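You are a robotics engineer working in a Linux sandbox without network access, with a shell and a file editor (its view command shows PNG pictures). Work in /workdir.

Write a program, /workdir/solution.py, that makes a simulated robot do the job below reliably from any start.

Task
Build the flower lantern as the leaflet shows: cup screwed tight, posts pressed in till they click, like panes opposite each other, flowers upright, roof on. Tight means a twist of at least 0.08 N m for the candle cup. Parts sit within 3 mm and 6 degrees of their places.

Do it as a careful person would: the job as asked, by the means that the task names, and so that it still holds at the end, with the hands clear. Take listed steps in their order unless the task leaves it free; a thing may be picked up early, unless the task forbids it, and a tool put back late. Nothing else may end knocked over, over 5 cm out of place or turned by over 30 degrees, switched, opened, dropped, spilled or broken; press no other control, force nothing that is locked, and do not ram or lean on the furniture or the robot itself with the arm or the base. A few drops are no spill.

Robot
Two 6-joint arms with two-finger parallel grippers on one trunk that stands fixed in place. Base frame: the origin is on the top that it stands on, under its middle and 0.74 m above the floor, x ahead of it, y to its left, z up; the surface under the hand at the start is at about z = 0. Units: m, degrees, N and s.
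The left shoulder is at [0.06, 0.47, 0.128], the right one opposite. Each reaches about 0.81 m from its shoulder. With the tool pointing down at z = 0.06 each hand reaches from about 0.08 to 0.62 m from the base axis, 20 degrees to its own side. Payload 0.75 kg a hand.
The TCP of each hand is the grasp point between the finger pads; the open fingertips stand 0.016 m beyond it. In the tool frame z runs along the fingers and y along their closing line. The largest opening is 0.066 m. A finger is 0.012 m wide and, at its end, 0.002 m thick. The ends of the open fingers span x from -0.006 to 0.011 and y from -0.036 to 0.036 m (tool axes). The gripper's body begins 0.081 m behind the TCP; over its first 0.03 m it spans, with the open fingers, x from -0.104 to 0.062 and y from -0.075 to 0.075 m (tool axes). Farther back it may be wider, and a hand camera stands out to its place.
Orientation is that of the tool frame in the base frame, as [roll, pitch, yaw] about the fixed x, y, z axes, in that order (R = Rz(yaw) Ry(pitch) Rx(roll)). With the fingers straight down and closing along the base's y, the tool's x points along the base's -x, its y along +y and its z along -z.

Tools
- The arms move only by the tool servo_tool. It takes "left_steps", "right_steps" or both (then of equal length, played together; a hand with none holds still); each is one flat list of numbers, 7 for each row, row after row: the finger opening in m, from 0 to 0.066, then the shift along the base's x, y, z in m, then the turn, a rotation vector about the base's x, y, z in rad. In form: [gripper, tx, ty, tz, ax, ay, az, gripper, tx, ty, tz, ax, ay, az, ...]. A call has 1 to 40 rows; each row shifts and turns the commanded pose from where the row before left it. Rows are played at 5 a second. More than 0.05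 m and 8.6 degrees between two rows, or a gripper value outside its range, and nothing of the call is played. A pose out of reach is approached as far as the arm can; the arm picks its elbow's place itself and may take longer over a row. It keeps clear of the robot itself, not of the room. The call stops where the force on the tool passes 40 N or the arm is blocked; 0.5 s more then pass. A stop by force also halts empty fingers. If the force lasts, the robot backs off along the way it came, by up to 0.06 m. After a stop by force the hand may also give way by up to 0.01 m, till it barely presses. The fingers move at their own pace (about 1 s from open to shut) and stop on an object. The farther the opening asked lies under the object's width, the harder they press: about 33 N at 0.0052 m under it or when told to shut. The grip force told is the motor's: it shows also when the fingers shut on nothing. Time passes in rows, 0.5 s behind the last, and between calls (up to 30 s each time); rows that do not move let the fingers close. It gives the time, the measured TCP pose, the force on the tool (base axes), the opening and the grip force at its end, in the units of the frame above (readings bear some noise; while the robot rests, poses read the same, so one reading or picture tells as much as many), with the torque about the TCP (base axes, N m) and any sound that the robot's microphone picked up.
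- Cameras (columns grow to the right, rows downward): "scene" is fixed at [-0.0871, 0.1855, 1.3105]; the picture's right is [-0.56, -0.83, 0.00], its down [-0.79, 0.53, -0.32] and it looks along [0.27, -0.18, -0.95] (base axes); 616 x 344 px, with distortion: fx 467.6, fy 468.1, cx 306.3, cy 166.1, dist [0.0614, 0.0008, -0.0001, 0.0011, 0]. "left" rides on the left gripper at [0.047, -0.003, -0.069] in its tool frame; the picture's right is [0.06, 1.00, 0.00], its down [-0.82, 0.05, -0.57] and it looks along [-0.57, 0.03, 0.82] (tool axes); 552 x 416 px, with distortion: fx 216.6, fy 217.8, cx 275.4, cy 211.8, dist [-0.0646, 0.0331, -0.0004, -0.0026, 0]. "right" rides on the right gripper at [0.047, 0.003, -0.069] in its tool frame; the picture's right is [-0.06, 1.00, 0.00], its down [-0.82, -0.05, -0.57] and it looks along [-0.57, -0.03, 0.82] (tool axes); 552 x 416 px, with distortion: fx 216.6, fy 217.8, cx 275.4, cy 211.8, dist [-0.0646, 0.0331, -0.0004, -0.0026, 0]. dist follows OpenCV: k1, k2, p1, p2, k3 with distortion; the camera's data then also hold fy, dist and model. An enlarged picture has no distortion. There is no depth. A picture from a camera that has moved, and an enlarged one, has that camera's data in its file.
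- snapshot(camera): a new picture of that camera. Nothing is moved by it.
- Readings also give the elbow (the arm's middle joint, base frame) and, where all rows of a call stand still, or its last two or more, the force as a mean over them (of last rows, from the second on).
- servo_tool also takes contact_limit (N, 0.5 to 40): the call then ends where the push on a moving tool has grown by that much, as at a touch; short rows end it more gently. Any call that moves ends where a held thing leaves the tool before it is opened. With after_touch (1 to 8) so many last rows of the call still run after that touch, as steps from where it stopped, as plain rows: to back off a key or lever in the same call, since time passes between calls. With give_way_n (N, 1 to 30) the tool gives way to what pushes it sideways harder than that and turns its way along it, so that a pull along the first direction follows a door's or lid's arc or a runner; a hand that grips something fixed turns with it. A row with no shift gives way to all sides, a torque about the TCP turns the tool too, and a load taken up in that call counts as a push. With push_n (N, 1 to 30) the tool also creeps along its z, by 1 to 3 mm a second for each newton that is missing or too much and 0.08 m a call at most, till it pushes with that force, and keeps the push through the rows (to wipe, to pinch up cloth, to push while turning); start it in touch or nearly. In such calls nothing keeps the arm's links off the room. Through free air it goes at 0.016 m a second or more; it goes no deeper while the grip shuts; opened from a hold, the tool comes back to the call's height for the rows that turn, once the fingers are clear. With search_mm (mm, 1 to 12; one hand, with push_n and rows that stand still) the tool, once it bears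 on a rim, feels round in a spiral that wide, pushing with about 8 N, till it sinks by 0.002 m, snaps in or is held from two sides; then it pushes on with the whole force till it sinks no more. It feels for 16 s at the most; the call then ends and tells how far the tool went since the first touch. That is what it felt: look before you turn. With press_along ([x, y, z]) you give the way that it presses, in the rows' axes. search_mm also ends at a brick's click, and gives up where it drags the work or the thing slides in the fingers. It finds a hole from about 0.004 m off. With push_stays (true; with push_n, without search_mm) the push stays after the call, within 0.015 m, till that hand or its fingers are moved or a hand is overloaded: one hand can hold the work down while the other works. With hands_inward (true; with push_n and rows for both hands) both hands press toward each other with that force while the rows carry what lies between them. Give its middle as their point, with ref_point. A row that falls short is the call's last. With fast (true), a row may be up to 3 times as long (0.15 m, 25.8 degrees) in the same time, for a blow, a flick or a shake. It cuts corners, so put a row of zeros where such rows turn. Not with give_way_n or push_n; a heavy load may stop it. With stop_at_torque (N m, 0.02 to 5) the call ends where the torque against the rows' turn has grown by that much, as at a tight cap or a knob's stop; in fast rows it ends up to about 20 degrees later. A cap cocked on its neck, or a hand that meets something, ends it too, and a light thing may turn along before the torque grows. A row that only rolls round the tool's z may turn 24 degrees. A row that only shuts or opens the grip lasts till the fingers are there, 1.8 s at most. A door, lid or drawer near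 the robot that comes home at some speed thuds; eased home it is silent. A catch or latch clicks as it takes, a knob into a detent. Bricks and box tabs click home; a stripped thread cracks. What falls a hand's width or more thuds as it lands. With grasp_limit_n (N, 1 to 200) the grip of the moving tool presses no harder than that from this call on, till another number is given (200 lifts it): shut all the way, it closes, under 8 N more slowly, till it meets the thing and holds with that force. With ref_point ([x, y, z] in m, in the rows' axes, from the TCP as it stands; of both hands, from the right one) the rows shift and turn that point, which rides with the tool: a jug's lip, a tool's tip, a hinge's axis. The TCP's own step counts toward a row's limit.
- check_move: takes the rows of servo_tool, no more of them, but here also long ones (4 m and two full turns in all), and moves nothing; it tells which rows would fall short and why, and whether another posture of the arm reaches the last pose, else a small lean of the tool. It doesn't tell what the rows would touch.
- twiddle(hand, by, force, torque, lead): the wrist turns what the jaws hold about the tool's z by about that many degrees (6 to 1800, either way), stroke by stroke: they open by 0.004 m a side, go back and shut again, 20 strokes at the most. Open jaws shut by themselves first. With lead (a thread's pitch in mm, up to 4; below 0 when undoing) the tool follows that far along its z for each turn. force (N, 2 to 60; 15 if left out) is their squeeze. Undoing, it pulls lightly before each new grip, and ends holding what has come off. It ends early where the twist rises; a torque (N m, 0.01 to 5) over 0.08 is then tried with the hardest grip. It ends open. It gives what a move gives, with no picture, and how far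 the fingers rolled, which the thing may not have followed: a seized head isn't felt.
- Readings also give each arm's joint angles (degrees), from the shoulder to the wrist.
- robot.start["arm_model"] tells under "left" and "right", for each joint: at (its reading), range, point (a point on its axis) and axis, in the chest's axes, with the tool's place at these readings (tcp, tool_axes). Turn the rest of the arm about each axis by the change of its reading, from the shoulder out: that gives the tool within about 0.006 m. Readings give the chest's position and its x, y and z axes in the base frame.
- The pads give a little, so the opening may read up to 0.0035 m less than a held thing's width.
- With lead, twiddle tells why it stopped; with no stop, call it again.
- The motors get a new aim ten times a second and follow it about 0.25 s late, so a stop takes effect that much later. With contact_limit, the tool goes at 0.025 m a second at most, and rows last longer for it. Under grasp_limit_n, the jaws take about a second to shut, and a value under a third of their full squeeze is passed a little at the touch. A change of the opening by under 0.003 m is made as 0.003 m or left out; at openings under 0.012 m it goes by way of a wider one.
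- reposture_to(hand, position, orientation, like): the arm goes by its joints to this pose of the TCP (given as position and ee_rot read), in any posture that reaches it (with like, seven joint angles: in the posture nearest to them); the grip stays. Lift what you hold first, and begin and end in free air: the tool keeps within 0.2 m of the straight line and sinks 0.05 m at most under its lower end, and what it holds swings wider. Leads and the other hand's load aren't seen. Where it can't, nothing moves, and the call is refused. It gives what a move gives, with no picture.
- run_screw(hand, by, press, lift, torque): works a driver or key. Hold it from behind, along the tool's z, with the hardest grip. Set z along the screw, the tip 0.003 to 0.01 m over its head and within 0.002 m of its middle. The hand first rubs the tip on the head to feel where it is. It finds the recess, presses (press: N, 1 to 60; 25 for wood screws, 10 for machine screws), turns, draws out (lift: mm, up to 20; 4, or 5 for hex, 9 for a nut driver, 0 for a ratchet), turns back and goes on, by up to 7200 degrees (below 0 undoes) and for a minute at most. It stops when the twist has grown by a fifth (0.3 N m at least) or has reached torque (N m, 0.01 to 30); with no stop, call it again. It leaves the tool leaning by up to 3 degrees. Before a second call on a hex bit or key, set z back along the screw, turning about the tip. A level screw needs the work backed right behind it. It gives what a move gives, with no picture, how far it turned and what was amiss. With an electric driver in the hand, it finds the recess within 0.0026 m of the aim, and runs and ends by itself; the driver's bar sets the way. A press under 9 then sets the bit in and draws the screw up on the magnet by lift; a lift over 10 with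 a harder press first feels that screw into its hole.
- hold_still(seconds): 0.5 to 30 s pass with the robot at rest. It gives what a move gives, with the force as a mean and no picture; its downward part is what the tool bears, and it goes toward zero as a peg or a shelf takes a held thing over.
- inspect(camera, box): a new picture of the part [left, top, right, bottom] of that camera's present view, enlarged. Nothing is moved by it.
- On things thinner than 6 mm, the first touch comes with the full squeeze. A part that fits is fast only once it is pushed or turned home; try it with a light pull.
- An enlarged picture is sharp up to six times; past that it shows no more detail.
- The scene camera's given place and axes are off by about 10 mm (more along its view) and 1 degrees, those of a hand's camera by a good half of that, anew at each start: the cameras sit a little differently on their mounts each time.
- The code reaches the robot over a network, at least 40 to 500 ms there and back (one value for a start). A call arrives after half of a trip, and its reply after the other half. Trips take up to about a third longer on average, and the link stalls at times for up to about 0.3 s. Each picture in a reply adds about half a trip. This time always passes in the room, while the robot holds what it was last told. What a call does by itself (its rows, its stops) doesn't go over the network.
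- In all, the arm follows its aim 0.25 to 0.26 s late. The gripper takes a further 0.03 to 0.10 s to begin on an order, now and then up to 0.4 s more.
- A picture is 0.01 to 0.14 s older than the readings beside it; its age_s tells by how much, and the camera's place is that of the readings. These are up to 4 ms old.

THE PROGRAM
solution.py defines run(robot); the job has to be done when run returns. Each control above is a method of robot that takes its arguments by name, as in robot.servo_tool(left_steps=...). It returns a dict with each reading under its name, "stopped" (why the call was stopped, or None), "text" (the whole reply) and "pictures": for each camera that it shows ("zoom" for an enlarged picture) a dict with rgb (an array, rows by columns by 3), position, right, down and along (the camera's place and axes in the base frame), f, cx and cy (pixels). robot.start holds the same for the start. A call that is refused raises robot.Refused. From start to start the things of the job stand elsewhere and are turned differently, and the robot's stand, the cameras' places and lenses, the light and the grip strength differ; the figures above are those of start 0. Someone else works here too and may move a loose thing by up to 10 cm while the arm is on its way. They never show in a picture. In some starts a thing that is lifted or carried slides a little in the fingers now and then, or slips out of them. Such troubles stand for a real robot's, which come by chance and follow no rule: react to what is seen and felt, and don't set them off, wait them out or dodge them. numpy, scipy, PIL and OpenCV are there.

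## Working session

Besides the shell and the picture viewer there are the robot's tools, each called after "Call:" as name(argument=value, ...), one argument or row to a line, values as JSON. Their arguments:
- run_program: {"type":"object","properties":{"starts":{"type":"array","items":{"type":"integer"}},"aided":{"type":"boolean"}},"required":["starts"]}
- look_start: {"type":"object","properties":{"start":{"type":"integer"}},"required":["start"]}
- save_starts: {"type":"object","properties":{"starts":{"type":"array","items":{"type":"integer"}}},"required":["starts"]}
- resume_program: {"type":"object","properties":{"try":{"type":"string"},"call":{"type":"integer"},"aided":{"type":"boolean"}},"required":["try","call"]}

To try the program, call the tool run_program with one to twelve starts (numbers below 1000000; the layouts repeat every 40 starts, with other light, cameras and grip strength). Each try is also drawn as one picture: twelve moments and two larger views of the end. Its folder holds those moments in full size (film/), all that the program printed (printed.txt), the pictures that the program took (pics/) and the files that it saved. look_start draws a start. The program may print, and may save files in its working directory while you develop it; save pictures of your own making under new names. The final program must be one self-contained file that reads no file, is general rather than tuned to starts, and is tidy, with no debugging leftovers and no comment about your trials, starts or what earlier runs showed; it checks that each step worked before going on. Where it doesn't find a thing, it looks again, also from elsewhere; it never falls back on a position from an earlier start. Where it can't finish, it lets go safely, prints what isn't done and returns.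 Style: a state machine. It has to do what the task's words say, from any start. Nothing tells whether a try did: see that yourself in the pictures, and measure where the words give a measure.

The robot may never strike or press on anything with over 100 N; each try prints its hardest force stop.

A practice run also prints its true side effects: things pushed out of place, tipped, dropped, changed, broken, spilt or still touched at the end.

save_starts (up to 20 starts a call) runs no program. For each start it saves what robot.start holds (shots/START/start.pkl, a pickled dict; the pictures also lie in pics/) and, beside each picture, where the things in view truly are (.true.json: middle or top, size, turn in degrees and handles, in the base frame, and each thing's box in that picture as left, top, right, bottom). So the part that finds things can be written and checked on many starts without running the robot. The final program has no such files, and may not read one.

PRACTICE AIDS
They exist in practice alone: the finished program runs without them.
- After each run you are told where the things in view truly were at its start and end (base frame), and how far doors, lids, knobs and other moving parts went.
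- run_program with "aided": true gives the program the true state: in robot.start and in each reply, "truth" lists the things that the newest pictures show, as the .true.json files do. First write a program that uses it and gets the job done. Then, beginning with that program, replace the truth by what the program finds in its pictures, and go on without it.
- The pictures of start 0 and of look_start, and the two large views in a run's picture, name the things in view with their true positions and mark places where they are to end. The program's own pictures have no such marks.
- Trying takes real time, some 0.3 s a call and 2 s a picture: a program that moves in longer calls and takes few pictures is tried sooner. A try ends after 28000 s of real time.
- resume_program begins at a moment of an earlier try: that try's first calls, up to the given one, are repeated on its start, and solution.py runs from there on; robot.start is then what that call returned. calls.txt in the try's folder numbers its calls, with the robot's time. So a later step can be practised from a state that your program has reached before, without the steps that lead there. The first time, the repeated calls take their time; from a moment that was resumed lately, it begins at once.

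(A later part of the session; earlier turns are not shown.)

```bash
cd /workdir && cat src/f_arm.py src/h_plan.py
```

```text
# ---------------------------------------------------------------- arms

OPEN = 66 * MM


class Trouble(Exception):
    """A step did not work out."""


def camera_pose(picture):
    u, _, v = np.linalg.svd(np.column_stack([picture['right'], picture['down'], picture['along']]))
    return pose(u @ v, picture['position'])


class Arm:
    """An arm with its camera.  Poses given to it are true ones: it learns how far its readings are off.

    The errors are those of the shoulder's pose, of the six joints' zeros and of the camera's mount.
    """

    PRIOR = np.r_[mm(12, 12, 6), np.array([0.4, 0.4, 3, 1, 0.7, 0.5, 3, 1.5, 3]) * DEG,
                  mm(0.5, 0.5, 0.5), np.ones(3) * 0.15 * DEG]
    JITTER = spread(0.25 * MM, 0.05)
    LEVERS = np.array([0.55, 0.55, 0.45, 0.2, 0.25, 0.15])

    def __init__(self, robot, hand):
        self.robot, self.hand = robot, hand
        self.kin = Kinematics(robot.start, hand)
        self.forget()
        self.opening = OPEN
        self.held = self.grip = self.aim = None
        self.sag, self.heard = np.zeros(6), ''
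        self.note(robot.start)
        self.told_mount = inv(self.read) @ camera_pose(robot.start['pictures'][hand])
        self.seen_mount = self.told_mount
        self.take_command()

    def forget(self):
        self.errors, self.cov, self.base = np.zeros(18), np.diag(self.PRIOR ** 2), np.eye(4)
        self.sightings = []

    def note(self, reply):
        turned = Rotation.from_euler('xyz', reply[self.hand + '_ee_rot'], degrees=True)
        self.q = np.radians(reply[self.hand + '_joint angles'])[Kinematics.JOINTS]
        self.gap, self.push = reply[self.hand + '_finger_gap'], reply[self.hand + '_ft_force'][2]
        self.twist = reply[self.hand + '_torque'][2]
        self.heard += str(reply.get('heard', ''))
        self.read = pose(turned.as_matrix(), reply[self.hand + '_position'])
        finer = self.kin.inverse(self.read)
        if finer is not None and np.abs(finer - self.q).max() < 3 * DEG:
            self.q = finer

    def call(self, control, **arguments):
        reply = getattr(self.robot, control)(**arguments)
        self.note(reply)
        return reply

    # -- where the arm truly is

    @property
    def mount(self):
        return self.seen_mount @ nudge(self.errors[12:])

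    @property
    def tool(self):
        return self.tool_at(self.q)

    def tool_at(self, q):
        return self.base @ self.kin.forward(q + self.errors[6:12])

    def joints(self, T):
        """The readings at which the tool truly has this pose, or None."""
        q = self.kin.inverse(inv(self.base) @ T)
        return None if q is None else q - self.errors[6:12]

    def eye_at(self, q):
        """The camera's pose, and how it changes (in its own axes) with each of the errors."""
        T, points, axes = self.kin.chain(q + self.errors[6:12])
        eye = self.base @ T @ self.mount
        points = np.vstack([[self.kin.shoulder] * 3, points])
        axes = np.vstack([np.eye(3), axes]) @ self.base[:3, :3].T
        slopes = np.zeros((6, 18))
        slopes[:3, :3] = eye[:3, :3].T
        slopes[:3, 3:12] = (np.cross(axes, eye[:3, 3] - apply(self.base, points)) @ eye[:3, :3]).T
        slopes[3:, 3:12] = (axes @ eye[:3, :3]).T
        slopes[:, 12:] = np.eye(6)
        return eye, slopes

    def eye(self, q):
        T, slopes = self.eye_at(q)
        eye = Body(None, T, slopes @ self.cov @ slopes.T + self.JITTER)
        eye.arm, eye.q = self, q
        return eye

    def learn(self):
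        """Fits the errors to the sightings: joint readings, the camera's pose as seen, and its covariance."""
        for _ in range(3):
            stiffness = np.diag(self.PRIOR ** -2)
            pull = -stiffness @ self.errors
            for q, seen, cov in self.sightings:
                eye, slopes = self.eye_at(q)
                miss = as_six(inv(eye) @ seen)
                weight = np.linalg.inv(cov + self.JITTER + 0.1 * slopes @ self.cov @ slopes.T)
                trust = 1 / (1 + miss @ weight @ miss / 20)
                weight = np.linalg.inv(cov + self.JITTER) * trust
                stiffness += slopes.T @ weight @ slopes
                pull += slopes.T @ weight @ miss
            self.cov = np.linalg.inv(stiffness)
            self.errors = self.errors + self.cov @ pull
            self.base = shift(*self.kin.shoulder) @ nudge(self.errors[:6]) @ shift(*-self.kin.shoulder)

    def balls(self, q, gap):
        """The gripper, the forearm and the top of the upper arm as balls."""
        T, points, _ = self.kin.chain(q + self.errors[6:12])
        links = np.vstack([np.linspace(points[3], points[2], 7)[1:], np.linspace(points[2], points[1], 7)[1:3]])
        return carry(self.base, np.vstack([carry(T, hand_balls(round(gap / MM))),
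                                           np.column_stack([links, np.full(len(links), 42 * MM)])]))

    def body(self, postures=None):
        """The arm as an obstacle, as it stands or in the given postures."""
        shape = Shape()
        shape.balls = np.vstack([self.balls(q, self.gap) for q in postures or [self.q]])
        return Body(shape, np.eye(4))

    # -- pictures

    def picture(self, box=None):
        if box is None:
            self.call('hold_still', seconds=0.5)
            reply = self.robot.snapshot(camera=self.hand)
        else:
            reply = self.robot.inspect(camera=self.hand, box=[int(round(side)) for side in box])
        return next(iter(reply['pictures'].values()))

    def view(self, picture, eye, gap):
        view = View(picture, eye)
        for side in (-1, 1):
            for points in finger_points(side, gap):
                view.block(apply(inv(self.mount), points), 3 * view.focal[0] / 216)
        return view

    # -- moves

    def take_command(self):
        """Commands the pose that the arm has, so that the commanded pose is known from here on."""
        start = self.robot.start
        self.aim = self.read
        try:
            self.call('reposture_to', hand=self.hand, position=start[self.hand + '_position'],
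                      orientation=start[self.hand + '_ee_rot'], like=start[self.hand + '_joint angles'])
        except self.robot.Refused:
            pass

    @property
    def lag(self):
        """How far each joint's command is ahead of its reading."""
        aimed = self.kin.inverse(self.aim)
        return self.sag if aimed is None else (aimed - self.q + np.pi) % (2 * np.pi) - np.pi

    def play(self, aims, still=0, **options):
        """Leads the commanded pose through the given poses."""
        aims = [*aims] + [[self.aim, *aims][-1]] * still
        for first in range(0, len(aims), 40):
            chunk = aims[first:first + 40]
            steps = [float(value) for A, B in zip([self.aim, *chunk], chunk)
                     for value in (self.opening, *(B[:3, 3] - A[:3, 3]), *rotvec(B @ inv(A)))]
            reply = self.call('servo_tool', **{self.hand + '_steps': steps}, **options)
            self.aim = self.read if reply['stopped'] else chunk[-1]
            if reply['stopped']:
                break
        return reply

    def move(self, aims, still=0):
        stopped = self.play(aims, still)['stopped']
        if stopped:
            raise Trouble(stopped)

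    def step(self, change, pace=12 * MM, still=0):
        """Changes the joints' commands; the commanded pose goes straight, by about pace in each row."""
        goal = self.kin.forward(self.q + self.lag + change)
        distance, turned = apart(self.aim, goal)
        n = int(max(distance / pace, turned / 5)) + 1
        self.move([blend(self.aim, goal, k / n) for k in range(1, n + 1)], still)

    def line(self, T, pace=12 * MM, still=0):
        """Moves the tool straight to a pose."""
        q = self.joints(T)
        if q is None:
            raise Trouble('a pose is out of reach')
        self.step(q - self.q, pace, still)

    def rise(self, height):
        """Raises the tool by a height at least: straight, or by the shoulder alone at the end of its reach."""
        goal = raised(self.tool, height + 3 * MM)
        for _ in range(5):
            missing = goal[2, 3] - self.tool[2, 3]
            if missing < 3 * MM:
                break
            if self.kin.slack(self.joints(goal)) > 2:
                self.line(goal, pace=8 * MM)
            else:
                self.step(-np.eye(6)[1] * missing / norm(goal[:2, 3] - self.kin.shoulder[:2]), pace=8 * MM)

    def roll(self, degrees, pace, **options):
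        """Turns the tool about its own z, by about pace degrees in each row."""
        n = int(abs(degrees) / pace) + 1
        return self.play([self.aim @ turn(EZ, degrees * k / n) for k in range(1, n + 1)], **options)

    def follow(self, postures):
        """Moves the joints through the given postures."""
        aims, postures = [], [self.q + self.lag] + [q + self.sag for q in postures]
        for a, b in zip(postures, postures[1:]):
            n = int(max(np.abs(b - a) @ self.LEVERS / (40 * MM), np.abs(b - a).sum() / (8 * DEG))) + 1
            aims += [self.kin.forward(a + (b - a) * k / n) for k in range(1, n + 1)]
        self.move(aims, still=1)
        self.sag += 0.3 * (np.clip(self.lag, -2 * DEG, 2 * DEG) - self.sag)

    def miss(self, T, points):
        """How far the worst of some points (in the tool's frame) is off sideways, and their mean height error."""
        off = apply(self.tool, points) - apply(T, points)
        return np.linalg.norm(off[:, :2], axis=1).max(), off[:, 2].mean()

    def settle(self, T, points=((0, 0, 0),), sideways=1 * MM, upright=2 * MM, tries=12):
        """Repeats the move to a pose till the soft joints have come near enough."""
        for _ in range(tries):
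            across, height = self.miss(T, points)
            if across < sideways and abs(height) < upright:
                return True
            self.line(raised(T, height) if abs(height) < upright else T)
        return False

    def relax(self):
        """Takes back the part of the command that only strains against something."""
        self.step(self.sag - self.lag)

    def set_fingers(self, opening):
        self.opening = opening
        self.play([], still=2)


# ---------------------------------------------------------------- planning

DOWN = pose(np.diag([-1.0, 1.0, -1.0]))
APPROACH = 45 * MM         # the straight way along the fingers to a grasp, and back from it
HOVER = 12 * MM            # height of a carried part over its first touch
LIFT = 30 * MM
PAD = mm(2.5, 0, 7)        # where the fingers bear, in the tool's frame


def grasps(kind):
    """Poses of the tool in a part's frame, each with its tilt from the part's axis and a cost for being off the best point."""
    round_turns, square_turns, flat_turns = range(0, 360, 15), range(0, 360, 90), (90, 270)
    points, turns, tilts, rolls, pad = {
        CUP: ([(0, 0, 16), (0, 0, 21.5)], round_turns, range(-45, 46, 15), [0], PAD * EZ),
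        CANDLE: ([(0, 0, 35)], round_turns, range(-90, 91, 15), [0], PAD),
        POST: ([(0, 0, 110)], square_turns, range(-80, 81, 10), [0], PAD),
        PANE: ([(0, y, 101) for y in (-18, 0, 18)], flat_turns, range(-70, 71, 10), [0], PAD),
        ROOF: ([(0, 0, 49.9)], flat_turns, range(-70, 71, 10), (-30, -15, 0, 15, 30), PAD)}[kind]
    for point, about, tilt, roll in itertools.product(points, turns, tilts, rolls):
        G = shift(*mm(*point)) @ turn(EZ, about) @ turn(EX, roll) @ turn(EY, tilt) @ DOWN @ shift(*-pad)
        yield G, np.hypot(tilt, 1.5 * roll), 0.0 if point == points[0] or kind is PANE else 1.0


class Transfer:
    """One arm's way to bring a part to a pose.  It lets go short above the goal, where the part slides the rest."""

    def __init__(self, cost, arm, part, grasp, goal, entry, short):
        self.cost, self.arm, self.part, self.grasp, self.goal = cost, arm, part, grasp, goal
        self.entry, self.short, self.seat = entry, short, None

    def postures(self):
        T = self.goal @ self.grasp
        poses = [raised(T, h) for h in np.linspace(self.short, self.entry + HOVER + LIFT, 4)]
        poses.append(backed(poses[0], APPROACH))
        return [q for q in map(self.arm.joints, poses) if q is not None]


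class Planner:
    """Chooses hands, grasps, places to look from and ways between them."""

    LEAST_SLACK = 8
    LEAST_ROOM = 2.5 * MM

    def __init__(self, scene):
        self.scene = scene

    def home(self, arm):
        side = np.sign(arm.kin.shoulder[1])
        return arm.joints(shift(0.24, side * 0.37, 0.31) @ turn(EZ, -side * 45) @ DOWN)

    def strain(self, arm, poses, gap, obstacles):
        """A cost for tool poses that grows near the joints' ends and near obstacles; infinite if one is barred."""
        postures = [arm.joints(T) for T in poses]
        slack = min(arm.kin.slack(q) for q in postures)
        if slack < self.LEAST_SLACK or np.abs(np.diff(postures, axis=0)).max(initial=0) > 45 * DEG:
            return np.inf
        room = min(obstacles.clearance(arm.balls(q, gap)) for q in postures)
        if room < self.LEAST_ROOM:
            return np.inf
        return (max(0, 26 - slack) / 12) ** 2 + (max(0, 14 * MM - room) / (8 * MM)) ** 2

    def fits_round(self, kind, G):
        return Obstacles([Body(kind.shape, inv(G))]).clearance(hand_balls(round(kind.opening / MM))) > self.LEAST_ROOM

    def pick_cost(self, arm, kind, T, obstacles):
        if T[2, 2] > 0.2:
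            return np.inf
        poses = [backed(T, APPROACH), backed(T, APPROACH / 2), T, raised(T, LIFT)]
        return self.strain(arm, poses, kind.opening, obstacles) + (angle(T[:3, 2], -EZ) / 70) ** 2

    def place_cost(self, arm, kind, T, entry, obstacles):
        """The cost of setting a part down, and how far above its goal the fingers have to let go."""
        if T[2, 2] > 0.2 or arm.kin.slack(arm.joints(raised(T, entry + HOVER))) < self.LEAST_SLACK:
            return np.inf, 0
        options = []
        for short in mm(0, 8, 16, 24, 32, 40, 48) if kind is PANE and entry > LIFT else [0]:
            end = raised(T, short)
            cost = self.strain(arm, [raised(T, h) for h in np.linspace(entry + HOVER, short, 4)], kind.width, obstacles)
            if cost < np.inf:
                cost += self.strain(arm, [end, backed(end, APPROACH / 2), backed(end, APPROACH)], kind.opening, obstacles)
            options.append((cost / 2 + (short / (25 * MM)) ** 2, short))
        return min(options)

    def transfer(self, part, start, goal, entry, most_tilt=90):
        """The best way to bring a part from one pose to another, or None."""
        kind, best = part.kind, None
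        near = [start[:3, 3]]
        obstacles = self.scene.obstacles([part], near=near), self.scene.obstacles([part])
        goals, known = kind.copies(goal), {}
        if kind.is_started(start, goal):
            goals = [nearest(goals, start)]
        for (G, tilt, cost), arm in itertools.product(sorted(grasps(kind), key=lambda g: g[1]), self.scene.arms):
            if tilt > most_tilt or best and (tilt / 35) ** 2 >= best.cost:
                break
            cost += (tilt / 35) ** 2
            if kind is not ROOF and abs((start @ G)[2, 1]) > 0.3:
                continue
            cost += self.pick_cost(arm, kind, start @ G, obstacles[0])
            if cost >= (best.cost if best else np.inf) or not self.fits_round(kind, G):
                continue
            for E in goals:
                key = arm.hand, (np.round(E @ G, 4) + 0.0).tobytes()
                if key not in known:
                    known[key] = self.place_cost(arm, kind, E @ G, entry, obstacles[1])
                total, short = known[key]
                if total < np.inf:
                    total += cost + 0.08 * np.abs(arm.joints(E @ G) - arm.joints(start @ G))[5]
                    if not best or total < best.cost:
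                        best = Transfer(total, arm, part, G, E, entry, short)
        return best

    def rests(self, part):
        """Free places on the board where a part can be put down on its way."""
        kind, board = part.kind, self.scene.board.T
        others = Obstacles([body for body in self.scene.bodies() if body is not part])
        radius = np.linalg.norm(kind.balls[:, :2], axis=1).max()
        poses = [turn(EZ, about) for about in (range(0, 180, 30) if kind is ROOF else [0])]
        if kind is CANDLE and part.T[2, 2] < 0.5:
            poses += [turn(EZ, about) @ shift(-27 * MM, 0, 19 * MM) @ turn(EY, 90) for about in range(0, 360, 90)]
        for x, y in itertools.product(mm(-105, -70, 0, 70, 105), mm(-90, -45, 0, 55, 105, 150, 200)):
            probe = carry(board, np.array([[x, y, BOARD_TOP + h, 0] for h in mm(4, 15, 40, 70)]))
            ring = [moved(np.eye(4), (radius + 10 * MM) * turn(EZ, a)[:3, 0]) for a in range(0, 360, 20)]
            inside = abs(x) + radius * (0.72 if kind is ROOF else 1) < BOARD_HALF[0] - 5 * MM
            if inside and others.clearance(np.vstack([probe] + [carry(T, probe) for T in ring])) > 3 * MM:
                yield from (board @ shift(x, y, BOARD_TOP) @ T for T in poses)

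    def plan(self, parts, goal):
        """The next transfer toward a goal for the handiest of some like parts: straight there, or to a rest."""
        kind = parts[0].kind
        most_tilt = 0 if kind is CUP else 90
        direct = [self.transfer(part, part.T, goal, kind.entry, most_tilt) for part in parts]
        best = min(filter(None, direct), key=lambda way: way.cost, default=None)
        if kind in (POST, PANE) or best and (best.cost < 5 or kind.is_started(best.part.T, goal)):
            return best, True
        part, onward = parts[0], []
        for rest in self.rests(part):
            way = self.transfer(part, rest, goal, kind.entry, most_tilt)
            if way:
                onward.append((way.cost + 2.5, rest))
        least, is_direct = best.cost if best else np.inf, True
        for cost, rest in sorted(onward, key=lambda option: option[0]):
            way = cost < least and self.transfer(part, part.T, rest, 0)
            if way and 0.5 * way.cost + cost < least:
                best, least, is_direct = way, 0.5 * way.cost + cost, False
        return best, is_direct

    def way_back(self, way):
        """The transfer that puts a held part down again: into its store, or at a free place."""
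        arm, part = way.arm, way.part
        grasp, obstacles = inv(arm.grip), self.scene.obstacles([part])
        entry, places = (0, self.rests(part)) if part.store is None else (16 * MM, [part.store])
        options = [(self.place_cost(arm, part.kind, T @ grasp, entry, obstacles)[0], T)
                   for place in places for T in part.kind.copies(place)]
        cost, goal = min(options, key=lambda option: option[0], default=(np.inf, None))
        return way if cost == np.inf else Transfer(cost, arm, part, grasp, goal, entry, 0)

    def route(self, arm, goal, near=()):
        """Postures that lead the arm, with what it holds, clear of everything to a goal posture."""
        obstacles = self.scene.obstacles([arm.held], [self.scene.other(arm).body()], near)
        gap = arm.gap if arm.held else max(arm.gap, arm.opening)

        def room(q):
            if arm.kin.slack(q) < 2:
                return -1.0
            balls = arm.balls(q, gap)
            if arm.held:
                balls = np.vstack([balls, carry(arm.tool_at(q) @ arm.grip, arm.held.kind.balls)])
            return obstacles.clearance(balls)

        def length(a, b):
            return norm((b - a) * arm.LEVERS)

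        def free(a, b):
            shares = np.linspace(0, 1, int(length(a, b) / (9 * MM)) + 2)
            for share in np.random.default_rng(0).permutation(shares):
                q = a + (b - a) * share
                if room(q) < min(margin, *(least - 1 * MM + flare * length(q, end) for end, least in ends)):
                    return False
            return True

        def exits(end):
            tries = [arm.joints(raised(arm.tool_at(end), height)) for height in mm(30, 60, 100, 150)]
            tries += [end + random.normal((0, -0.5, 0.2, 0, 0.1, 0), (0.35, 0.4, 0.6, 0.3, 0.6, 0.3)) * size
                      for size in np.geomspace(0.12, 1.2, 90)]
            first = [[end]] + [[q] for q in tries if q is not None and free(end, q)][:25]
            onward = [[q, q + random.normal((0, -0.4, 0, 0, 0, 0), 0.35)] for q, in first[1:] for _ in range(2)]
            return first + [path for path in onward if free(*path)][:15]

        ends, random = [(q, room(q)) for q in (arm.q, goal)], np.random.default_rng(1)
        for margin, flare in ((30 * MM, 0.2), (20 * MM, 0.1), (14 * MM, 0.04)):
            if free(arm.q, goal):
                return [goal]
            paths = [(out, back[::-1]) for out, back in itertools.product(exits(arm.q), exits(goal))]
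            for out, back in sorted(paths, key=lambda path: sum(map(length, [arm.q, *path[0], *path[1]],
                                                                    [*path[0], *path[1], goal]))):
                if free(out[-1], back[0]):
                    return [*out, *back, goal]
        return None

    def aim_camera(self, arm, target, direction, distance, roll=0):
        """The tool's pose that has a point in the clear half of its camera's picture, seen along a direction."""
        sight = turn(EZ, heading(direction)) @ turn(EY, 90 - angle(direction, -EZ))
        camera = sight @ turn(EX, roll) @ pose(np.column_stack([EY, EZ, EX])) @ turn(EX, -17)
        return pose(camera[:3, :3], target - unit(direction) * distance) @ inv(arm.mount)

    def lookout(self, arm, points, busy=None, across=None, distances=(0.2, 0.27, 0.34)):
        """A posture from which an arm's camera sees some points well, clear of the other arm's postures busy.

        Sight lines across the horizontal direction given are preferred.
        """
        other = self.scene.other(arm).body(busy)
        hiders, obstacles = self.scene.bodies() + [other], self.scene.obstacles(extra=[other])
        options = []
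        for about, dip, distance, roll in itertools.product(range(0, 360, 20), (22, 35, 50, 65), distances, (-35, 0, 35)):
            direction = (turn(EZ, about) @ turn(EY, dip))[:3, 0]
            T = self.aim_camera(arm, points.mean(0), direction, distance, roll)
            q = arm.joints(T)
            if arm.kin.slack(q) > 12:
                cost = distance * 6 + abs(roll) / 100 + abs(dip - 35) / 40 + norm((q - arm.q) * arm.LEVERS)
                options.append((cost + (0 if across is None else 4 * (direction @ across) ** 2), q, T @ arm.mount))
        best, least = None, np.inf
        for cost, q, eye in sorted(options, key=lambda option: option[0]):
            if cost < least and obstacles.clearance(arm.balls(q, OPEN)) > 35 * MM:
                hidden = [h.shape.hides(apply(inv(h.T), eye[:3, 3]), apply(inv(h.T), points), -2 * MM) for h in hiders]
                cost += 5 * np.any(hidden, axis=0).mean()
                if cost < least:
                    best, least = q, cost
        return best
```

```bash
cd /workdir && cat src/b_kinematics.py src/g_scene.py src/i_finder.py
```

```text
# ---------------------------------------------------------------- arm kinematics

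def _about_y(a):
    c, s = np.cos(a), np.sin(a)
    return np.array([[c, 0, s], [0, 1, 0], [-s, 0, c]])


def _about_z(a):
    c, s = np.cos(a), np.sin(a)
    return np.array([[c, -s, 0], [s, c, 0], [0, 0, 1]])


class Kinematics:
    """One arm's six joints (radians), with the link lengths that the robot tells."""

    JOINTS = [0, 1, 3, 4, 5, 6]

    def __init__(self, start, hand):
        model = start['arm_model'][hand]
        points, axes = np.array(model['point']), np.array(model['axis'])
        self.sense = np.sign(axes[0][2])
        self.shoulder = np.round(points[1] + start['chest position'], 3)
        self.upper = norm(points[3] - points[1])
        self.fore = norm(points[5] - points[3])
        self.hand = norm(model['tcp'] - points[5])
        link = points[3] - points[1]
        outward = np.cross(axes[1], EZ)
        self.bend = np.arctan2(link @ outward, link[2]) - model['at'][1] * DEG
        self.limits = np.array(model['range'])[self.JOINTS] * DEG

    def chain(self, q):
        """The tool's pose, and a point and the axis of every joint."""
        R1 = _about_z(self.sense * q[0])
        elbow = self.shoulder + R1 @ _about_y(q[1] + self.bend)[:, 2] * self.upper
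        R3 = R1 @ _about_y(q[1] + q[2])
        wrist = elbow + R3[:, 2] * self.fore
        R4 = R3 @ _about_z(self.sense * q[3])
        R6 = R4 @ _about_y(q[4]) @ _about_z(self.sense * q[5])
        points = np.array([self.shoulder, self.shoulder, elbow, wrist, wrist, wrist])
        axes = np.array([self.sense * EZ, R1[:, 1], R1[:, 1], self.sense * R3[:, 2], R4[:, 1], self.sense * R6[:, 2]])
        return pose(R6, wrist + R6[:, 2] * self.hand), points, axes

    def forward(self, q):
        return self.chain(q)[0]

    def jacobian(self, q):
        """Shift of the TCP and turn of the tool, in base axes, for each joint."""
        T, points, axes = self.chain(q)
        return np.vstack([np.cross(axes, T[:3, 3] - points).T, axes.T])

    def inverse(self, T):
        """Joint angles with the elbow up and the wrist bent down, or None out of reach."""
        w = T[:3, 3] - T[:3, 2] * self.hand - self.shoulder
        reach = norm(w)
        cosine = (reach ** 2 - self.upper ** 2 - self.fore ** 2) / (2 * self.upper * self.fore)
        if abs(cosine) >= 1:
            return None
        knee = np.arccos(cosine)
        lean = np.arctan2(np.hypot(w[0], w[1]), w[2]) - np.arctan2(self.fore * np.sin(knee),
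                                                                   self.upper + self.fore * cosine)
        swing = np.arctan2(w[1], w[0])
        W = (_about_z(swing) @ _about_y(lean + knee)).T @ T[:3, :3]
        return np.array([self.sense * swing, lean - self.bend, knee + self.bend,
                         self.sense * np.arctan2(W[1, 2], W[0, 2]), np.arccos(np.clip(W[2, 2], -1, 1)),
                         self.sense * np.arctan2(W[2, 1], -W[2, 0])])

    def slack(self, q):
        """How far (degrees) a posture is from the joints' ends and from the singular postures."""
        if q is None:
            return -90.0
        ends = np.minimum(q - self.limits[:, 0], self.limits[:, 1] - q).min()
        return min(ends, q[2] - self.bend - 8 * DEG, q[4] - 10 * DEG, 125 * DEG - abs(q[3]),
                   164 * DEG - q[2], 130 * DEG - abs(q[0])) / DEG



# ---------------------------------------------------------------- the scene

class Colour:
    """A material's look: its redness and yellowness, how widely they vary, and its range of lightness."""

    def __init__(self, hue, width, lightness=(15, 256)):
        self.hue, self.width, self.lightness = np.array(hue), np.array(width), lightness

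    def likeness(self, colours):
        lit = (colours[:, 0] > self.lightness[0]) & (colours[:, 0] < self.lightness[1])
        return lit * np.exp(-0.5 * (((colours[:, 1:] - self.hue) / self.width) ** 2).sum(1))


GREY = Colour((0.03, 0.02), (0.08, 0.06), (40, 160))
GREEN = Colour((0.0, 0.14), (0.05, 0.08))
BROWN = Colour((0.53, 0.39), (0.14, 0.11), (15, 125))
GOLD = Colour((0.46, 0.72), (0.2, 0.13))
YELLOW = Colour((0.16, 0.56), (0.17, 0.14), (100, 256))
WHITE = Colour((0.04, 0.04), (0.08, 0.06), (100, 256))
PALE = Colour((0.12, 0.01), (0.15, 0.07), (150, 256))


class Kind:
    """What the parts of one kind have in common.

    width is their size between the fingers and opening that of the fingers round them.  At the height entry
    over its seat a part can first touch the lantern, and below the height guided it is surely on its way in.
    It looks the same when turned about its z by the angle symmetry.
    """

    def __init__(self, shape, colour, symmetry, height, width, opening, entry, guided):
        self.shape, self.colour, self.symmetry = shape, colour, symmetry
        self.height, self.width, self.opening, self.entry, self.guided = mm(height, width, opening, entry, guided)
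        self.balls = np.column_stack([shape.table[::11, :3], np.zeros(len(shape.table[::11]))])

    def fits(self, gap):
        """Whether fingers that have shut to this gap hold such a part."""
        return max(self.width - 5 * MM, 1 * MM) < gap < self.width + 2.5 * MM

    def is_started(self, T, goal):
        """Whether a part at pose T is in its seat, though maybe not home."""
        x, y, z = apply(inv(goal), T[:3, 3])
        return np.hypot(x, y) < 4 * MM and z < self.guided and T[2, 2] > 0.99

    def outline(self, T):
        return apply(T, self.balls[::3, :3])

    def copies(self, T):
        return [T @ turn(EZ, about) for about in range(0, 360, self.symmetry)]


CUP = Kind(cup_shape(), GOLD, 15, height=26, width=45.5, opening=66, entry=8.2, guided=5.5)
CANDLE = Kind(candle_shape(), YELLOW, 15, height=56, width=38, opening=62, entry=13.5, guided=8)
POST = Kind(post_shape(), BROWN, 90, height=139, width=16, opening=38, entry=11.5, guided=8)
PANE = Kind(pane_shape(), PALE, 180, height=112, width=3, opening=22, entry=130, guided=105)
ROOF = Kind(roof_shape(), BROWN, 180, height=58, width=16, opening=42, entry=12.2, guided=7)


class Part(Body):
    """A part of the lantern: lost, stored in the rack or a stand, loose, or fitted at its seat."""

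    def __init__(self, kind, name, T=None):
        super().__init__(kind.shape, T, spread(mm(1, 1, 0.3), np.array([1, 1, 1.5])))
        self.kind, self.name, self.seat, self.store = kind, name, None, T
        self.stored = self.examined = T is not None


class Scene:
    """All that is known of the things on the table, kept up to date from the hand cameras.

    The body lantern is the plinth with all that has been fitted to it.
    """

    CREEP = spread(mm(0.2, 0.2, 0.02), np.array([0.01, 0.01, 0.15]))

    def __init__(self, robot):
        self.arms = [Arm(robot, 'left'), Arm(robot, 'right')]
        self.board = self.lantern = None
        self.parts, self.leaflets = [], []

    def jolt(self):
        """Notes that the lantern, which stands loose, may have been pushed."""
        self.lantern.cov = spread(mm(2, 2, 0.02), np.array([0.01, 0.01, 2.5]))

    def other(self, arm):
        return self.arms[arm is self.arms[0]]

    def set_seat(self, part, seat):
        """Makes a part one with the lantern, or takes it out again if seat is None."""
        if seat is None:
            part.T = self.lantern.T @ part.seat
        part.seat, self.lantern.shape = seat, plinth_shape()
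        for fitted in self.parts:
            if fitted.seat is not None:
                self.lantern.shape.attach(fitted.shape, fitted.seat, edges=fitted.kind is POST)

    def is_over_board(self, point):
        return (np.abs(apply(inv(self.board.T), point)[:2]) < BOARD_HALF).all()

    def bodies(self):
        for arm in self.arms:
            if arm.held:
                arm.held.T = arm.tool @ arm.grip
        return [body for body in (self.board, self.lantern, *(part for part in self.parts if part.seat is None))
                if body and (body is self.board or not body.lost)]

    def surroundings(self, near=()):
        """The table, the robot's own feet, the leaflets, and the zone of the neighbouring work to the left.

        That zone draws back from the points in near, where the job's own things lie.
        """
        fixed = Shape()
        fixed.box((0, 0, -0.5), (4, 4, 1), edges=False)
        fixed.rod((-0.01, 0, 0), (-0.03, 0, 1), 50 * MM)
        for arm in self.arms:
            foot = arm.kin.shoulder * (1, 1, 0)
            fixed.rod(foot, arm.kin.shoulder + mm(0, 0, 30), 75 * MM)
            fixed.rod(foot, foot + mm(0, 0, 12), 105 * MM)
        corners = apply(self.board.T, [(x * BOARD_HALF[0], BOARD_HALF[1], 0) for x in (-1, 1)])
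        border = max([corners[:, 1].max() + 45 * MM, *(point[1] + 62 * MM for point in near)])
        fixed.box((0.35, border + 0.2, 0), (0.3, 0.4, 0.096), edges=False)
        fixed.box((0.35, border + 0.18, 0), (0.3, 0.4, 2 * BOARD_TOP), edges=False)
        return [Body(fixed, np.eye(4)), *self.leaflets]

    def obstacles(self, without=(), extra=(), near=()):
        return Obstacles([body for body in self.bodies() if body not in without] + self.surroundings(near) + [*extra])

    def zoom_box(self, view, points):
        """A box of the picture's own proportions round some points, or None if enlarging it is no use."""
        pixels = view.project(points)
        pixels = pixels[view.clear(pixels)]
        if len(pixels) < 3:
            return None
        size = np.array([view.width, view.height])
        share = max(((np.ptp(pixels, axis=0) + 24) / size).max(), 1 / 5)
        corner = np.clip((pixels.min(0) + pixels.max(0) - size * share) / 2, 0, size * (1 - share))
        return np.r_[corner, corner + size * share] if share < 0.75 else None

    def shoot(self, arms, focus=None):
        """New pictures from these arms, with enlarged ones of the points in focus."""
        views = []
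        for arm in arms:
            picture = arm.picture()
            eye = arm.eye(arm.q)
            own = [arm.view(picture, eye, arm.gap)]
            box = None if focus is None else self.zoom_box(own[0], focus)
            if box is not None:
                own.append(arm.view(arm.picture(box), eye, arm.gap))
            for view in own:
                view.hiders = [self.other(arm).body()]
            views += own
        return views

    def marks(self):
        stored = [part for part in self.parts if part.stored]
        return [body for body in (self.board, self.lantern, *stored) if not body.lost]

    def try_calibration(self, view):
        """Fits a view's camera alone, and tells how much of the board it then finds."""
        fit = Fit([(view, mark) for mark in self.marks()], [view.eye], self.bodies(), tries=8000)
        found, count = fit.seen_by(view.eye)
        return found / (count + 40)

    def calibrate(self, views, tries=1500):
        """Finds the cameras' poses from the board and the lantern, and lets the arms learn from them."""
        eyes, before = list(dict.fromkeys(view.eye for view in views)), self.lantern.T
        fit = Fit(list(itertools.product(views, self.marks())), [*eyes, self.lantern], self.bodies(), tries=tries)
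        if fit.support.get(self.lantern, 0) > 0.5 and fit.count[self.lantern] > 30:
            self.lantern.cov = fit.covariance(self.lantern) + self.CREEP
        else:
            self.lantern.T = before
        for eye, prior in zip(eyes, fit.prior):
            found, count = fit.seen_by(eye)
            if count > 60 and found > 0.55 * count:
                eye.arm.sightings.append((eye.q, *fit.evidence(eye)))
                eye.arm.learn()
                eye.cov = fit.covariance(eye)
            else:
                eye.T = prior
        return fit

    def look(self, arms, focus=None, doubted=None):
        """New calibrated views.  What they should show plainly but do not is marked as lost."""
        views = self.shoot(arms, focus)
        if not self.board.lost:
            fit = self.calibrate(views)
            count = sum(fit.count.values())
            self.board.lost = count > 200 and sum(fit.support[mark] * fit.count[mark] for mark in fit.count) < 0.4 * count
        if self.board.lost:
            return views
        exempt = [self.board, doubted, *(arm.held for arm in self.arms)]
        for body in self.bodies():
            if body not in exempt and self.is_missing(body, views):
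                body.lost = True
        return views

    def missing(self):
        return [body for body in (self.board, self.lantern, *self.parts) if body.lost]

    def insist(self):
        """Nothing goes on while something may be anywhere."""
        for body in self.missing():
            raise Trouble(f'the {body.name} is not where it was')

    def is_missing(self, body, views):
        wide = list({view.eye: view for view in reversed(views)}.values())
        if sum(len(Match(view, body, self.bodies()).at) for view in wide) < 60:
            return False
        return self.measure(body, wide, body.cov + spread(1 * MM, 1), tries=400).support < 0.35

    def measure(self, part, views, cov, T=None, tries=1500):
        """Fits a part to calibrated views, from where it is thought to be.  Gives the fitted body."""
        hiders = [body for body in self.bodies() if body is not part]
        body = Body(part.shape, part.T if T is None else T, cov)
        fit = Fit([(view, body) for view in views], [body], hiders, tries=tries)
        body.cov = fit.covariance(body)
        body.support, body.count = fit.support[body], fit.count[body]
        return body


# ---------------------------------------------------------------- finding things

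class Finder:
    """Finds the board and the parts: by their colour first, and then exactly by their edges."""

    # For the left arm, and mirrored for the right one: the point looked at, the camera's place and its roll.
    LOOKOUTS = [(mm(120, 220, 0), mm(200, 320, 370), 30), (mm(150, 120, 0), mm(300, 200, 350), 0),
                (mm(300, 0, 0), mm(360, 220, 340), -30), (mm(300, 0, 0), mm(200, 200, 360), 30),
                (mm(300, 200, 0), mm(150, 240, 330), 0), (mm(460, 250, 0), mm(360, 280, 380), 0),
                (mm(320, 250, 0), mm(240, 300, 380), 0)]
    FINGER_OPENINGS = {2: 45 * MM, 3: 25 * MM, 4: OPEN, 6: OPEN}    # lookouts with an enlarged picture of the fingers
    CELL = 5 * MM
    GRID = np.stack(np.meshgrid(np.arange(-0.06, 0.7, CELL), np.arange(-0.62, 0.62, CELL), indexing='ij'), -1)

    def __init__(self, scene, planner):
        self.scene, self.planner = scene, planner

    def lookouts(self, arm, attempt=0):
        """Postures high over the table from which all of an arm's side is seen; other ones for each attempt."""
        side = np.sign(arm.kin.shoulder[1])
        aside = mm(-15, 25, -10) * (0, 1, -1)[attempt % 3]
        for target, place, roll in self.LOOKOUTS:
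            target, sight = target * (1, side, 1), (target - place - aside) * (1, side, 1)
            yield target, arm.joints(self.planner.aim_camera(arm, target, sight, norm(sight), roll * side))

    def tour(self, arm, attempt):
        """Takes a picture at each lookout, and finds the camera's mount from the fingers that they show."""
        shots, fingers = [], []
        for k, (_, q) in enumerate(self.lookouts(arm, attempt)):
            arm.opening = OPEN
            arm.follow([q])
            shots.append((arm, arm.picture(), arm.q, arm.gap))
            fingers.append(shots[-1][1::2])
            if k in self.FINGER_OPENINGS:
                if self.FINGER_OPENINGS[k] != OPEN:
                    arm.set_fingers(self.FINGER_OPENINGS[k])
                height, width = shots[-1][1]['rgb'].shape[:2]
                fingers.append((arm.picture([width / 4, height * 0.36, width * 3 / 4, height * 0.86]), arm.gap))
        arm.follow([self.planner.home(arm)])
        eye = Body(None, arm.told_mount, spread(5 * MM, 0.6))
        Fit([(View(picture, eye), Body(finger_shape(gap), np.eye(4))) for picture, gap in fingers], [eye], tries=3000)
        arm.seen_mount = eye.T
        return shots

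    def colour_map(self, views, colour, height):
        """How well each cell of the grid has a colour, at a height over the table."""
        points = np.column_stack([self.GRID.reshape(-1, 2), np.full(self.GRID[..., 0].size, height)])
        hiders = self.scene.bodies()
        total, count = np.zeros(len(points)), np.zeros(len(points))
        for view in views:
            shown = view.shows(points, hiders) & (unit(points - view.eye.T[:3, 3])[:, 2] < -0.5)
            total[shown] += colour.likeness(view.colours(points[shown]))
            count += shown
        return (total / (count + 0.3)).reshape(self.GRID.shape[:2])

    def spots(self, likeness, radius):
        """The middles of the three fullest patches of a colour map."""
        cells = radius / self.CELL
        fullness, found = cv2.GaussianBlur(likeness, (0, 0), 0.5 * cells), []
        while len(found) < 3 and fullness.max() > 0.05:
            middle = self.GRID[np.unravel_index(fullness.argmax(), fullness.shape)]
            for _ in range(5):
                near = np.linalg.norm(self.GRID - middle, axis=2) < 1.3 * radius
                middle = np.average(self.GRID[near], axis=0, weights=likeness[near] ** 2 + 1e-9)
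            fullness[near] = 0
            fullness[np.unravel_index(fullness.argmax(), fullness.shape)] = 0
            found.append(middle)
        return found

    def guess_board(self, views):
        """The plinth is the grey patch in front of the robot, and the felt lies round it."""
        in_front = (np.abs(self.GRID - (0.32, 0)) < (0.2, 0.3)).all(2)
        spots = self.spots(self.colour_map(views, GREY, PLINTH_TOP) * in_front, 65 * MM)
        if not spots:
            raise Trouble('the plinth is not seen')
        felt = self.colour_map(views, GREEN, BOARD_TOP)
        poses = [shift(*spots[0]) @ turn(EZ, about) for about in range(-30, 31)]
        return max(poses, key=lambda T: felt[(np.abs((self.GRID - T[:2, 3]) @ T[:2, :2]) < BOARD_HALF).all(2)].sum())

    def survey(self, attempt):
        """Finds the board with all that is stored on it and calibrates the arms.  Gives the views taken."""
        scene = self.scene
        scene.board, scene.lantern, scene.parts = None, None, []
        for arm in scene.arms:
            arm.forget()
            arm.follow([self.planner.home(arm)])
        shots = [shot for arm in scene.arms for shot in self.tour(arm, attempt)]

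        def views():
            return (arm.view(picture, arm.eye(q), gap) for arm, picture, q, gap in shots)

        T = self.guess_board(list(views()))
        scene.board, scene.lantern = Body(board_shape(), T), Body(plinth_shape(), T, scene.CREEP)
        scene.board.name, scene.lantern.name = 'board', 'plinth'
        scene.parts = [Part(POST, 'post', T @ shift(*place, BOARD_TOP)) for place in RACK_PLACES]
        scene.parts += [Part(PANE, 'pane', T @ shift(*place, BOARD_TOP)) for place in STAND_PLACES]
        scene.parts += [Part(ROOF, 'roof'), Part(CANDLE, 'candle'), Part(CUP, 'cup')]
        for arm in scene.arms:
            trials = [(scene.try_calibration(view), view) for view in views() if view.eye.arm is arm]
            scene.calibrate([max(trials, key=lambda trial: trial[0])[1]], tries=10000)
        for view in views():
            scene.calibrate([view], tries=4000)
        calibrated = list(views())
        for arm in scene.arms:
            arm.sightings = []
        for view in calibrated:
            scene.calibrate([view])
        if min(len(arm.sightings) for arm in scene.arms) < 5:
            raise Trouble('the board is not seen well enough')
        self.name_panes(calibrated)
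        scene.leaflets = self.find_leaflets(calibrated)
        return calibrated

    def name_panes(self, views):
        """The two bluer panes are the lavender ones."""
        def warmth(pane):
            points = apply(pane.T, mm(*itertools.product([0], range(-36, 37, 4), range(40, 105, 4))))
            hiders = [body for body in self.scene.bodies() if body is not pane]
            facing = [view for view in views if abs(unit(points.mean(0) - view.eye.T[:3, 3]) @ pane.T[:3, 0]) > 0.2]
            colours = np.vstack([np.zeros((0, 3))] + [view.colours(points)[view.shows(points, hiders)] for view in facing])
            if len(colours) < 100:
                raise Trouble('a pane is not seen')
            return colours[:, 1:].mean()

        for rank, pane in enumerate(sorted((part for part in self.scene.parts if part.kind is PANE), key=warmth)):
            pane.name = 'lavender pane' if rank < 2 else 'heather pane'

    def find_leaflets(self, views):
        """The white patches behind the board, with the wall behind them."""
        board = self.scene.board.T
        behind = (self.GRID - board[:2, 3]) @ board[:2, 0] > BOARD_HALF[0] + 8 * MM
        white = ((self.colour_map(views, WHITE, 0) > 0.35) & behind).astype(np.uint8)
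        white = cv2.morphologyEx(white, cv2.MORPH_OPEN, np.ones((3, 9), np.uint8)) > 0
        if not white[:, np.abs(self.GRID[0, :, 1] - board[1, 3]) < 0.1].any():
            raise Trouble('the leaflet is not seen')
        foot = self.GRID[white][:, 0].min()
        columns = (white & (self.GRID[..., 0] < foot + 70 * MM)).any(0)
        labels, count = label(binary_closing(np.pad(columns, 12), np.ones(12))[12:-12])
        leaflets = [leaflet_body(foot + 0.12, -1, 1)]
        for k in range(1, count + 1):
            cells = self.GRID[white & (labels == k)]
            (front, right), left = cells.min(0) - 8 * MM, cells[:, 1].max() + 8 * MM
            leaflets.append(leaflet_body(front, min(right, left - 0.44) if right < board[1, 3] else right, left))
        return leaflets

    def resting_poses(self, kind, spot):
        """The ways in which a part can lie with its middle over a spot."""
        on_board = self.scene.is_over_board((*spot, 0))
        tilts, step = {CUP: ((0, 35, 80), 45), CANDLE: ((0, 90), 30), POST: ((0, 90), 20), PANE: ((90,), 20),
                       ROOF: ((0,), 15)}[kind]
        for tilt in tilts:
            for about in range(0, 360 if tilt else max(kind.symmetry, step), step):
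                T = turn(EZ, about) @ turn(EY, tilt) @ shift(z=-kind.height / 2)
                yield moved(T, (*spot, on_board * BOARD_TOP - kind.outline(T)[:, 2].min()))

    def wick_evidence(self, T, views):
        """Positive if the top face of a candle at this pose has a pale wick in it, negative if it is seen bare."""
        ring = np.array([(turn(EZ, about) @ shift(1))[:3, 3] for about in range(0, 360, 15)])
        face = apply(T, ring * 12 * MM + mm(0, 0, 55.5))
        middle = apply(T, np.vstack([ring * radius * MM + mm(0, 0, 57.5) for radius in (0, 0.7, 1.4, 2.1, 2.8)]))
        evidence = []
        for view in views:
            sight = view.eye.T[:3, 3] - face.mean(0)
            if unit(sight) @ T[:3, 2] > 0.3 and view.focal[0] / norm(sight) > 2 / MM and view.shows(middle).all():
                evidence.append(0.7 - np.sort(view.colours(middle)[:, 2])[3] / np.median(view.colours(face)[:, 2]))
        return sum(evidence)

    def best_fit(self, part, poses, views):
        """The best of the fits that begin at some poses, or None if none shows the part's edges and colour."""
        kind, best = part.kind, None
        middle = shift(z=kind.height / 2)
        doubt = spread_about(middle, spread(5.5 * MM, np.array([3, 3, 7]) if kind is ROOF else 10))
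        inside = 0.7 * kind.outline(inv(middle))
        for T in poses:
            place = (T @ middle)[None, :3, 3]
            near = sorted((view for view in views if view.shows(place)[0]),
                          key=lambda view: norm(view.eye.T[:3, 3] - place) / view.focal[0])[:4]
            seen = self.scene.measure(part, near, doubt, T, tries=1000)
            if seen.count > 20 and seen.support > 0.55:
                points = apply(seen.T @ middle, inside)
                colours = np.vstack([view.colours(points)[view.shows(points)] for view in near])
                fill = kind.colour.likeness(colours).mean()
                seen.score = seen.support + min(fill, 0.4) + 0.06 * (seen.T[2, 2] > 0.98)
                if fill > 0.2 and (best is None or seen.score > best.score):
                    best = seen
        return best

    def find(self, body, views):
        """Looks for a lost thing anywhere in some calibrated views."""
        if body is self.scene.board:
            return self.find_board(views)
        if body is self.scene.lantern:
            return self.find_lantern(views)
        kind = body.kind
        radius = np.linalg.norm(kind.balls[:, :3] - EZ * kind.height / 2, axis=1).max()
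        poses = [T for T in (body.T, body.store) if T is not None]
        for height in mm(25, 45) if kind is CANDLE else mm(22):
            for spot in self.spots(self.colour_map(views, kind.colour, height), 0.8 * radius):
                poses += self.resting_poses(kind, spot)
        seen = self.best_fit(body, poses, views)
        if seen:
            body.T, body.cov, body.lost = seen.T, spread(2 * MM, 3), False
            body.stored = body.examined = False

    def find_board(self, views):
        """Finds the board where it has slid to, with all that stands on it."""
        scene = self.scene
        fits = [scene.measure(scene.board, views, spread(mm(far, far, 0.02), np.array([0.01, 0.01, far / 4])), tries=6000)
                for far in (4, 12, 30)]
        best = max(fits, key=lambda seen: seen.support)
        if best.support > 0.6 and best.count > 200:
            slide = best.T @ inv(scene.board.T)
            for body in [body for body in scene.bodies() if scene.is_over_board(body.T[:3, 3])]:
                body.T = slide @ body.T
            for part in scene.parts:
                part.store = None if part.store is None else slide @ part.store
            scene.board.lost = False
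            scene.jolt()

    def find_lantern(self, views):
        lantern = self.scene.lantern
        spots = [lantern.T[:2, 3], *self.spots(self.colour_map(views, GREY, PLINTH_TOP), 65 * MM)]
        doubt = spread(mm(10, 10, 0.02), np.array([0.01, 0.01, 7]))
        fits = [self.scene.measure(lantern, views, doubt, pose(lantern.T[:3, :3], (*spot, 0)) @ turn(EZ, about))
                for spot in spots for about in range(-45, 45, 15)]
        best = max(fits, key=lambda seen: seen.support * (seen.count > 100))
        if best.support > 0.6 and best.count > 100:
            lantern.T, lantern.lost = best.T, False
            self.scene.jolt()

    def examine(self, part, views):
        """Settles how a part lies, from close views."""
        part.lost = True
        self.find(part, views)
        self.scene.insist()
        if part.kind is CANDLE:
            flipped = part.T @ shift(z=55 * MM) @ turn(EX, 180)
            evidence = self.wick_evidence(part.T, views) - self.wick_evidence(flipped, views)
            if abs(evidence) < 0.1:
                raise Trouble('the wick is not seen')
            part.T = part.T if evidence > 0 else flipped
        if part.kind in (CUP, CANDLE) and part.T[2, 2] < 0.98:
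            part.T = pose(frame(part.T[:3, 2], np.cross(EZ, part.T[:3, 2])), part.T[:3, 3])
        part.examined = True
```

```bash
cd /workdir && cat tmp/calls.py tmp/rt.py; python tmp/calls.py 020_start12 73 104 | cut -c1-260
```

```text
import sys,pickle,numpy as np
np.set_printoptions(precision=1,suppress=True,linewidth=200)
run,a,b=sys.argv[1],int(sys.argv[2]),int(sys.argv[3])
start,calls=pickle.load(open(f'runs/{run}/calls.pkl','rb'))
for i in range(a,b+1):
    n,k,r=calls[i-1]
    s='%d %s '%(i,n)
    for h in('left','right'):
        if h+'_steps' in k and h+'_position' in r:
            st=np.array(k[h+'_steps']).reshape(-1,7)
            s+='%s rows %d g%.0f d%s pos %s rot %s F %s gap %.1f'%(h[0],len(st),st[-1,0]*1e3,st[:,1:4].sum(0)*1e3,np.array(r[h+'_position'])*1e3,np.array(r[h+'_ee_rot']),np.array(r[h+'_ft_force']),r[h+'_finger_gap']*1e3)
    print(s,r.get('stopped') or '',r.get('heard',''),r.get('refused',''))
import sys,os,shutil,types; sys.path.insert(0,'/workdir')
import dev
os.makedirs('/tmp/rep',exist_ok=True); os.chdir('/tmp/rep')
g={}; exec(compile(open(f'/workdir/runs/{sys.argv[1]}/solution.py').read(),'s','exec'),g)
np=g['np']; P=g['Planner']; f=P.route
def route(s,arm,goal,near=()):
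    r=f(s,arm,goal,near)
    if r is None:
        sc=s.scene; print('FAIL',g['N'](),arm.hand,np.degrees(arm.q),np.degrees(goal),'slack',arm.kin.slack(arm.q),arm.kin.slack(goal))
        print(arm.tool[:3,3],arm.tool_at(goal)[:3,3])
        for q in(arm.q,goal):
            b=arm.balls(q,arm.gap)
            if arm.held: b=np.vstack([b,g['carry'](arm.tool_at(q)@arm.grip,arm.held.kind.balls)])
            print([(getattr(o,'name','x'),round(g['Obstacles']([o]).clearance(b)*1e3)) for o in [x for x in sc.bodies() if x is not arm.held]+sc.surroundings(near)+[sc.other(arm).body()]])
        raise dev.Halt()
    return r
P.route=route
try: g['run'](dev.Replay(sys.argv[1]))
except dev.Halt: pass
73 hold_still    
74 snapshot    
75 inspect    
76 servo_tool l rows 2 g66 d[  0.5  -0.1 -23.3] pos [181.3 344.4  54.9] rot [178.5   4.4  16.3] F [ 1.1 -0.3  2.6] gap 66.0   
77 servo_tool l rows 3 g66 d[  0.1   0.3 -24. ] pos [181.4 344.4  52.8] rot [178.4   4.4  16.3] F [ 0.6 -0.1  3.2] gap 66.0   
78 servo_tool l rows 2 g66 d[ -1.7   2.1 -20.8] pos [181.3 344.5  52.6] rot [178.4   4.5  16.3] F [ 0.8 -1.1  3.6] gap 66.0   
79 servo_tool l rows 2 g66 d[ -3.1   3.6 -19.4] pos [181.2 344.6  52.5] rot [178.4   4.5  16.3] F [ 0.1 -0.5  3. ] gap 66.0   
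80 servo_tool l rows 2 g66 d[ -4.4   4.9 -17.8] pos [181.1 344.7  52.3] rot [178.5   4.5  16.3] F [ 0.8 -0.7  2.5] gap 66.0   
81 servo_tool l rows 2 g66 d[ -5.3   6.2 -16. ] pos [181.1 344.9  52.2] rot [178.5   4.5  16.3] F [ 0.  -0.6  1.6] gap 66.0   
82 servo_tool l rows 2 g66 d[ -6.3   7.1 -14.1] pos [181.5 344.6  51.7] rot [178.3   4.4  16.3] F [ 1.5 -1.9  2.2] gap 66.0   
83 servo_tool l rows 2 g66 d[ -7.3   8.2 -12. ] pos [181.4 344.7  51.5] rot [178.4   4.4  16.3] F [ 1.3 -1.9  2.3] gap 66.0   
84 servo_tool l rows 2 g66 d[-7.6  8.8 -9.9] pos [181.3 344.8  51.3] rot [178.4   4.4  16.3] F [ 1.1 -1.6  2.4] gap 66.0   
85 servo_tool l rows 2 g66 d[-7.8  9.2 -8. ] pos [181.2 344.9  51.2] rot [178.4   4.4  16.3] F [ 1.3 -0.9  2.2] gap 66.0   
86 servo_tool l rows 5 g66 d[-39.3  35.5  -1.8] pos [181.  345.   51.1] rot [178.4   4.5  16.3] F [ 0.7 -0.7  1.9] gap 66.0   
87 servo_tool l rows 2 g66 d[-7.4  9.7 -4.2] pos [180.9 345.1  51. ] rot [178.4   4.5  16.3] F [ 1.9 -1.   1.9] gap 66.0   
88 servo_tool l rows 5 g66 d[-37.   35.1  10. ] pos [180.9 345.2  50.9] rot [178.4   4.5  16.3] F [ 1.1 -1.4  1.3] gap 66.0   
89 servo_tool l rows 1 g66 d[-6.5  9.8 -0.6] pos [180.8 345.3  50.9] rot [178.4   4.5  16.3] F [ 1.5 -0.7  0.5] gap 66.0   
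90 servo_tool l rows 2 g0 d[0. 0. 0.] pos [180.6 345.5  50.7] rot [178.5   4.5  16.3] F [ 2.8 -1.7  0.5] gap 0.0   
91 servo_tool l rows 20 g0 d[ 133.9 -139.6  136.9] pos [312.8 208.7 180. ] rot [157.1  -1.6  21.1] F [-3.8  3.8 -2.2] gap 0.0   
92 servo_tool l rows 2 g66 d[0. 0. 0.] pos [312.8 207.2 181.1] rot [156.9  -1.4  21.1] F [-4.8  3.  -2.2] gap 65.6   
93 servo_tool r rows 1 g66 d[-1.5 -0.7 -2.2] pos [ 242.1 -375.5  314.7] rot [ 178.5    1.8 -137. ] F [1.1 1.  2.6] gap 65.3   
94 servo_tool r rows 2 g66 d[0. 0. 0.] pos [ 242.  -375.6  314.5] rot [ 178.5    1.7 -137. ] F [0.9 0.7 2.8] gap 65.3   
95 servo_tool l rows 20 g66 d[  6.7 -69.9 263.1] pos [324.6 134.4 444.7] rot [149.2  -5.2  10.8] F [ -5.3   5.8 -12.1] gap 65.6   
96 hold_still    
97 snapshot    
98 servo_tool l rows 29 g66 d[117.1 -14.5   6.4] pos [338.5 129.2 447.4] rot [152.3  -2.2  30.7] F [-1.5  2.3 -2.3] gap 65.6   
99 hold_still    
100 snapshot    
101 servo_tool r rows 2 g66 d[2.1 1.  3.2] pos [ 241.7 -375.6  313.7] rot [ 178.4    1.5 -137. ] F [-2.9 -0.7 -5.1] gap 65.3   
102 servo_tool l rows 26 g66 d[  30.1 -126.3  130.4] pos [337.  127.1 448.7] rot [151.9  -2.6  28.8] F [-2.1  2.1 -0.7] gap 65.6   
103 servo_tool l rows 2 g66 d[0. 0. 0.] pos [337.5 126.8 448.9] rot [151.7  -2.6  28.8] F [-1.4  1.6 -0.6] gap 65.6   
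104 servo_tool r rows 1 g66 d[-1.7 -1.2 -0.3] pos [ 242.5 -375.7  314.7] rot [ 178.2    1.8 -137.1] F [1.2 0.9 1.7] gap 65.3   
```

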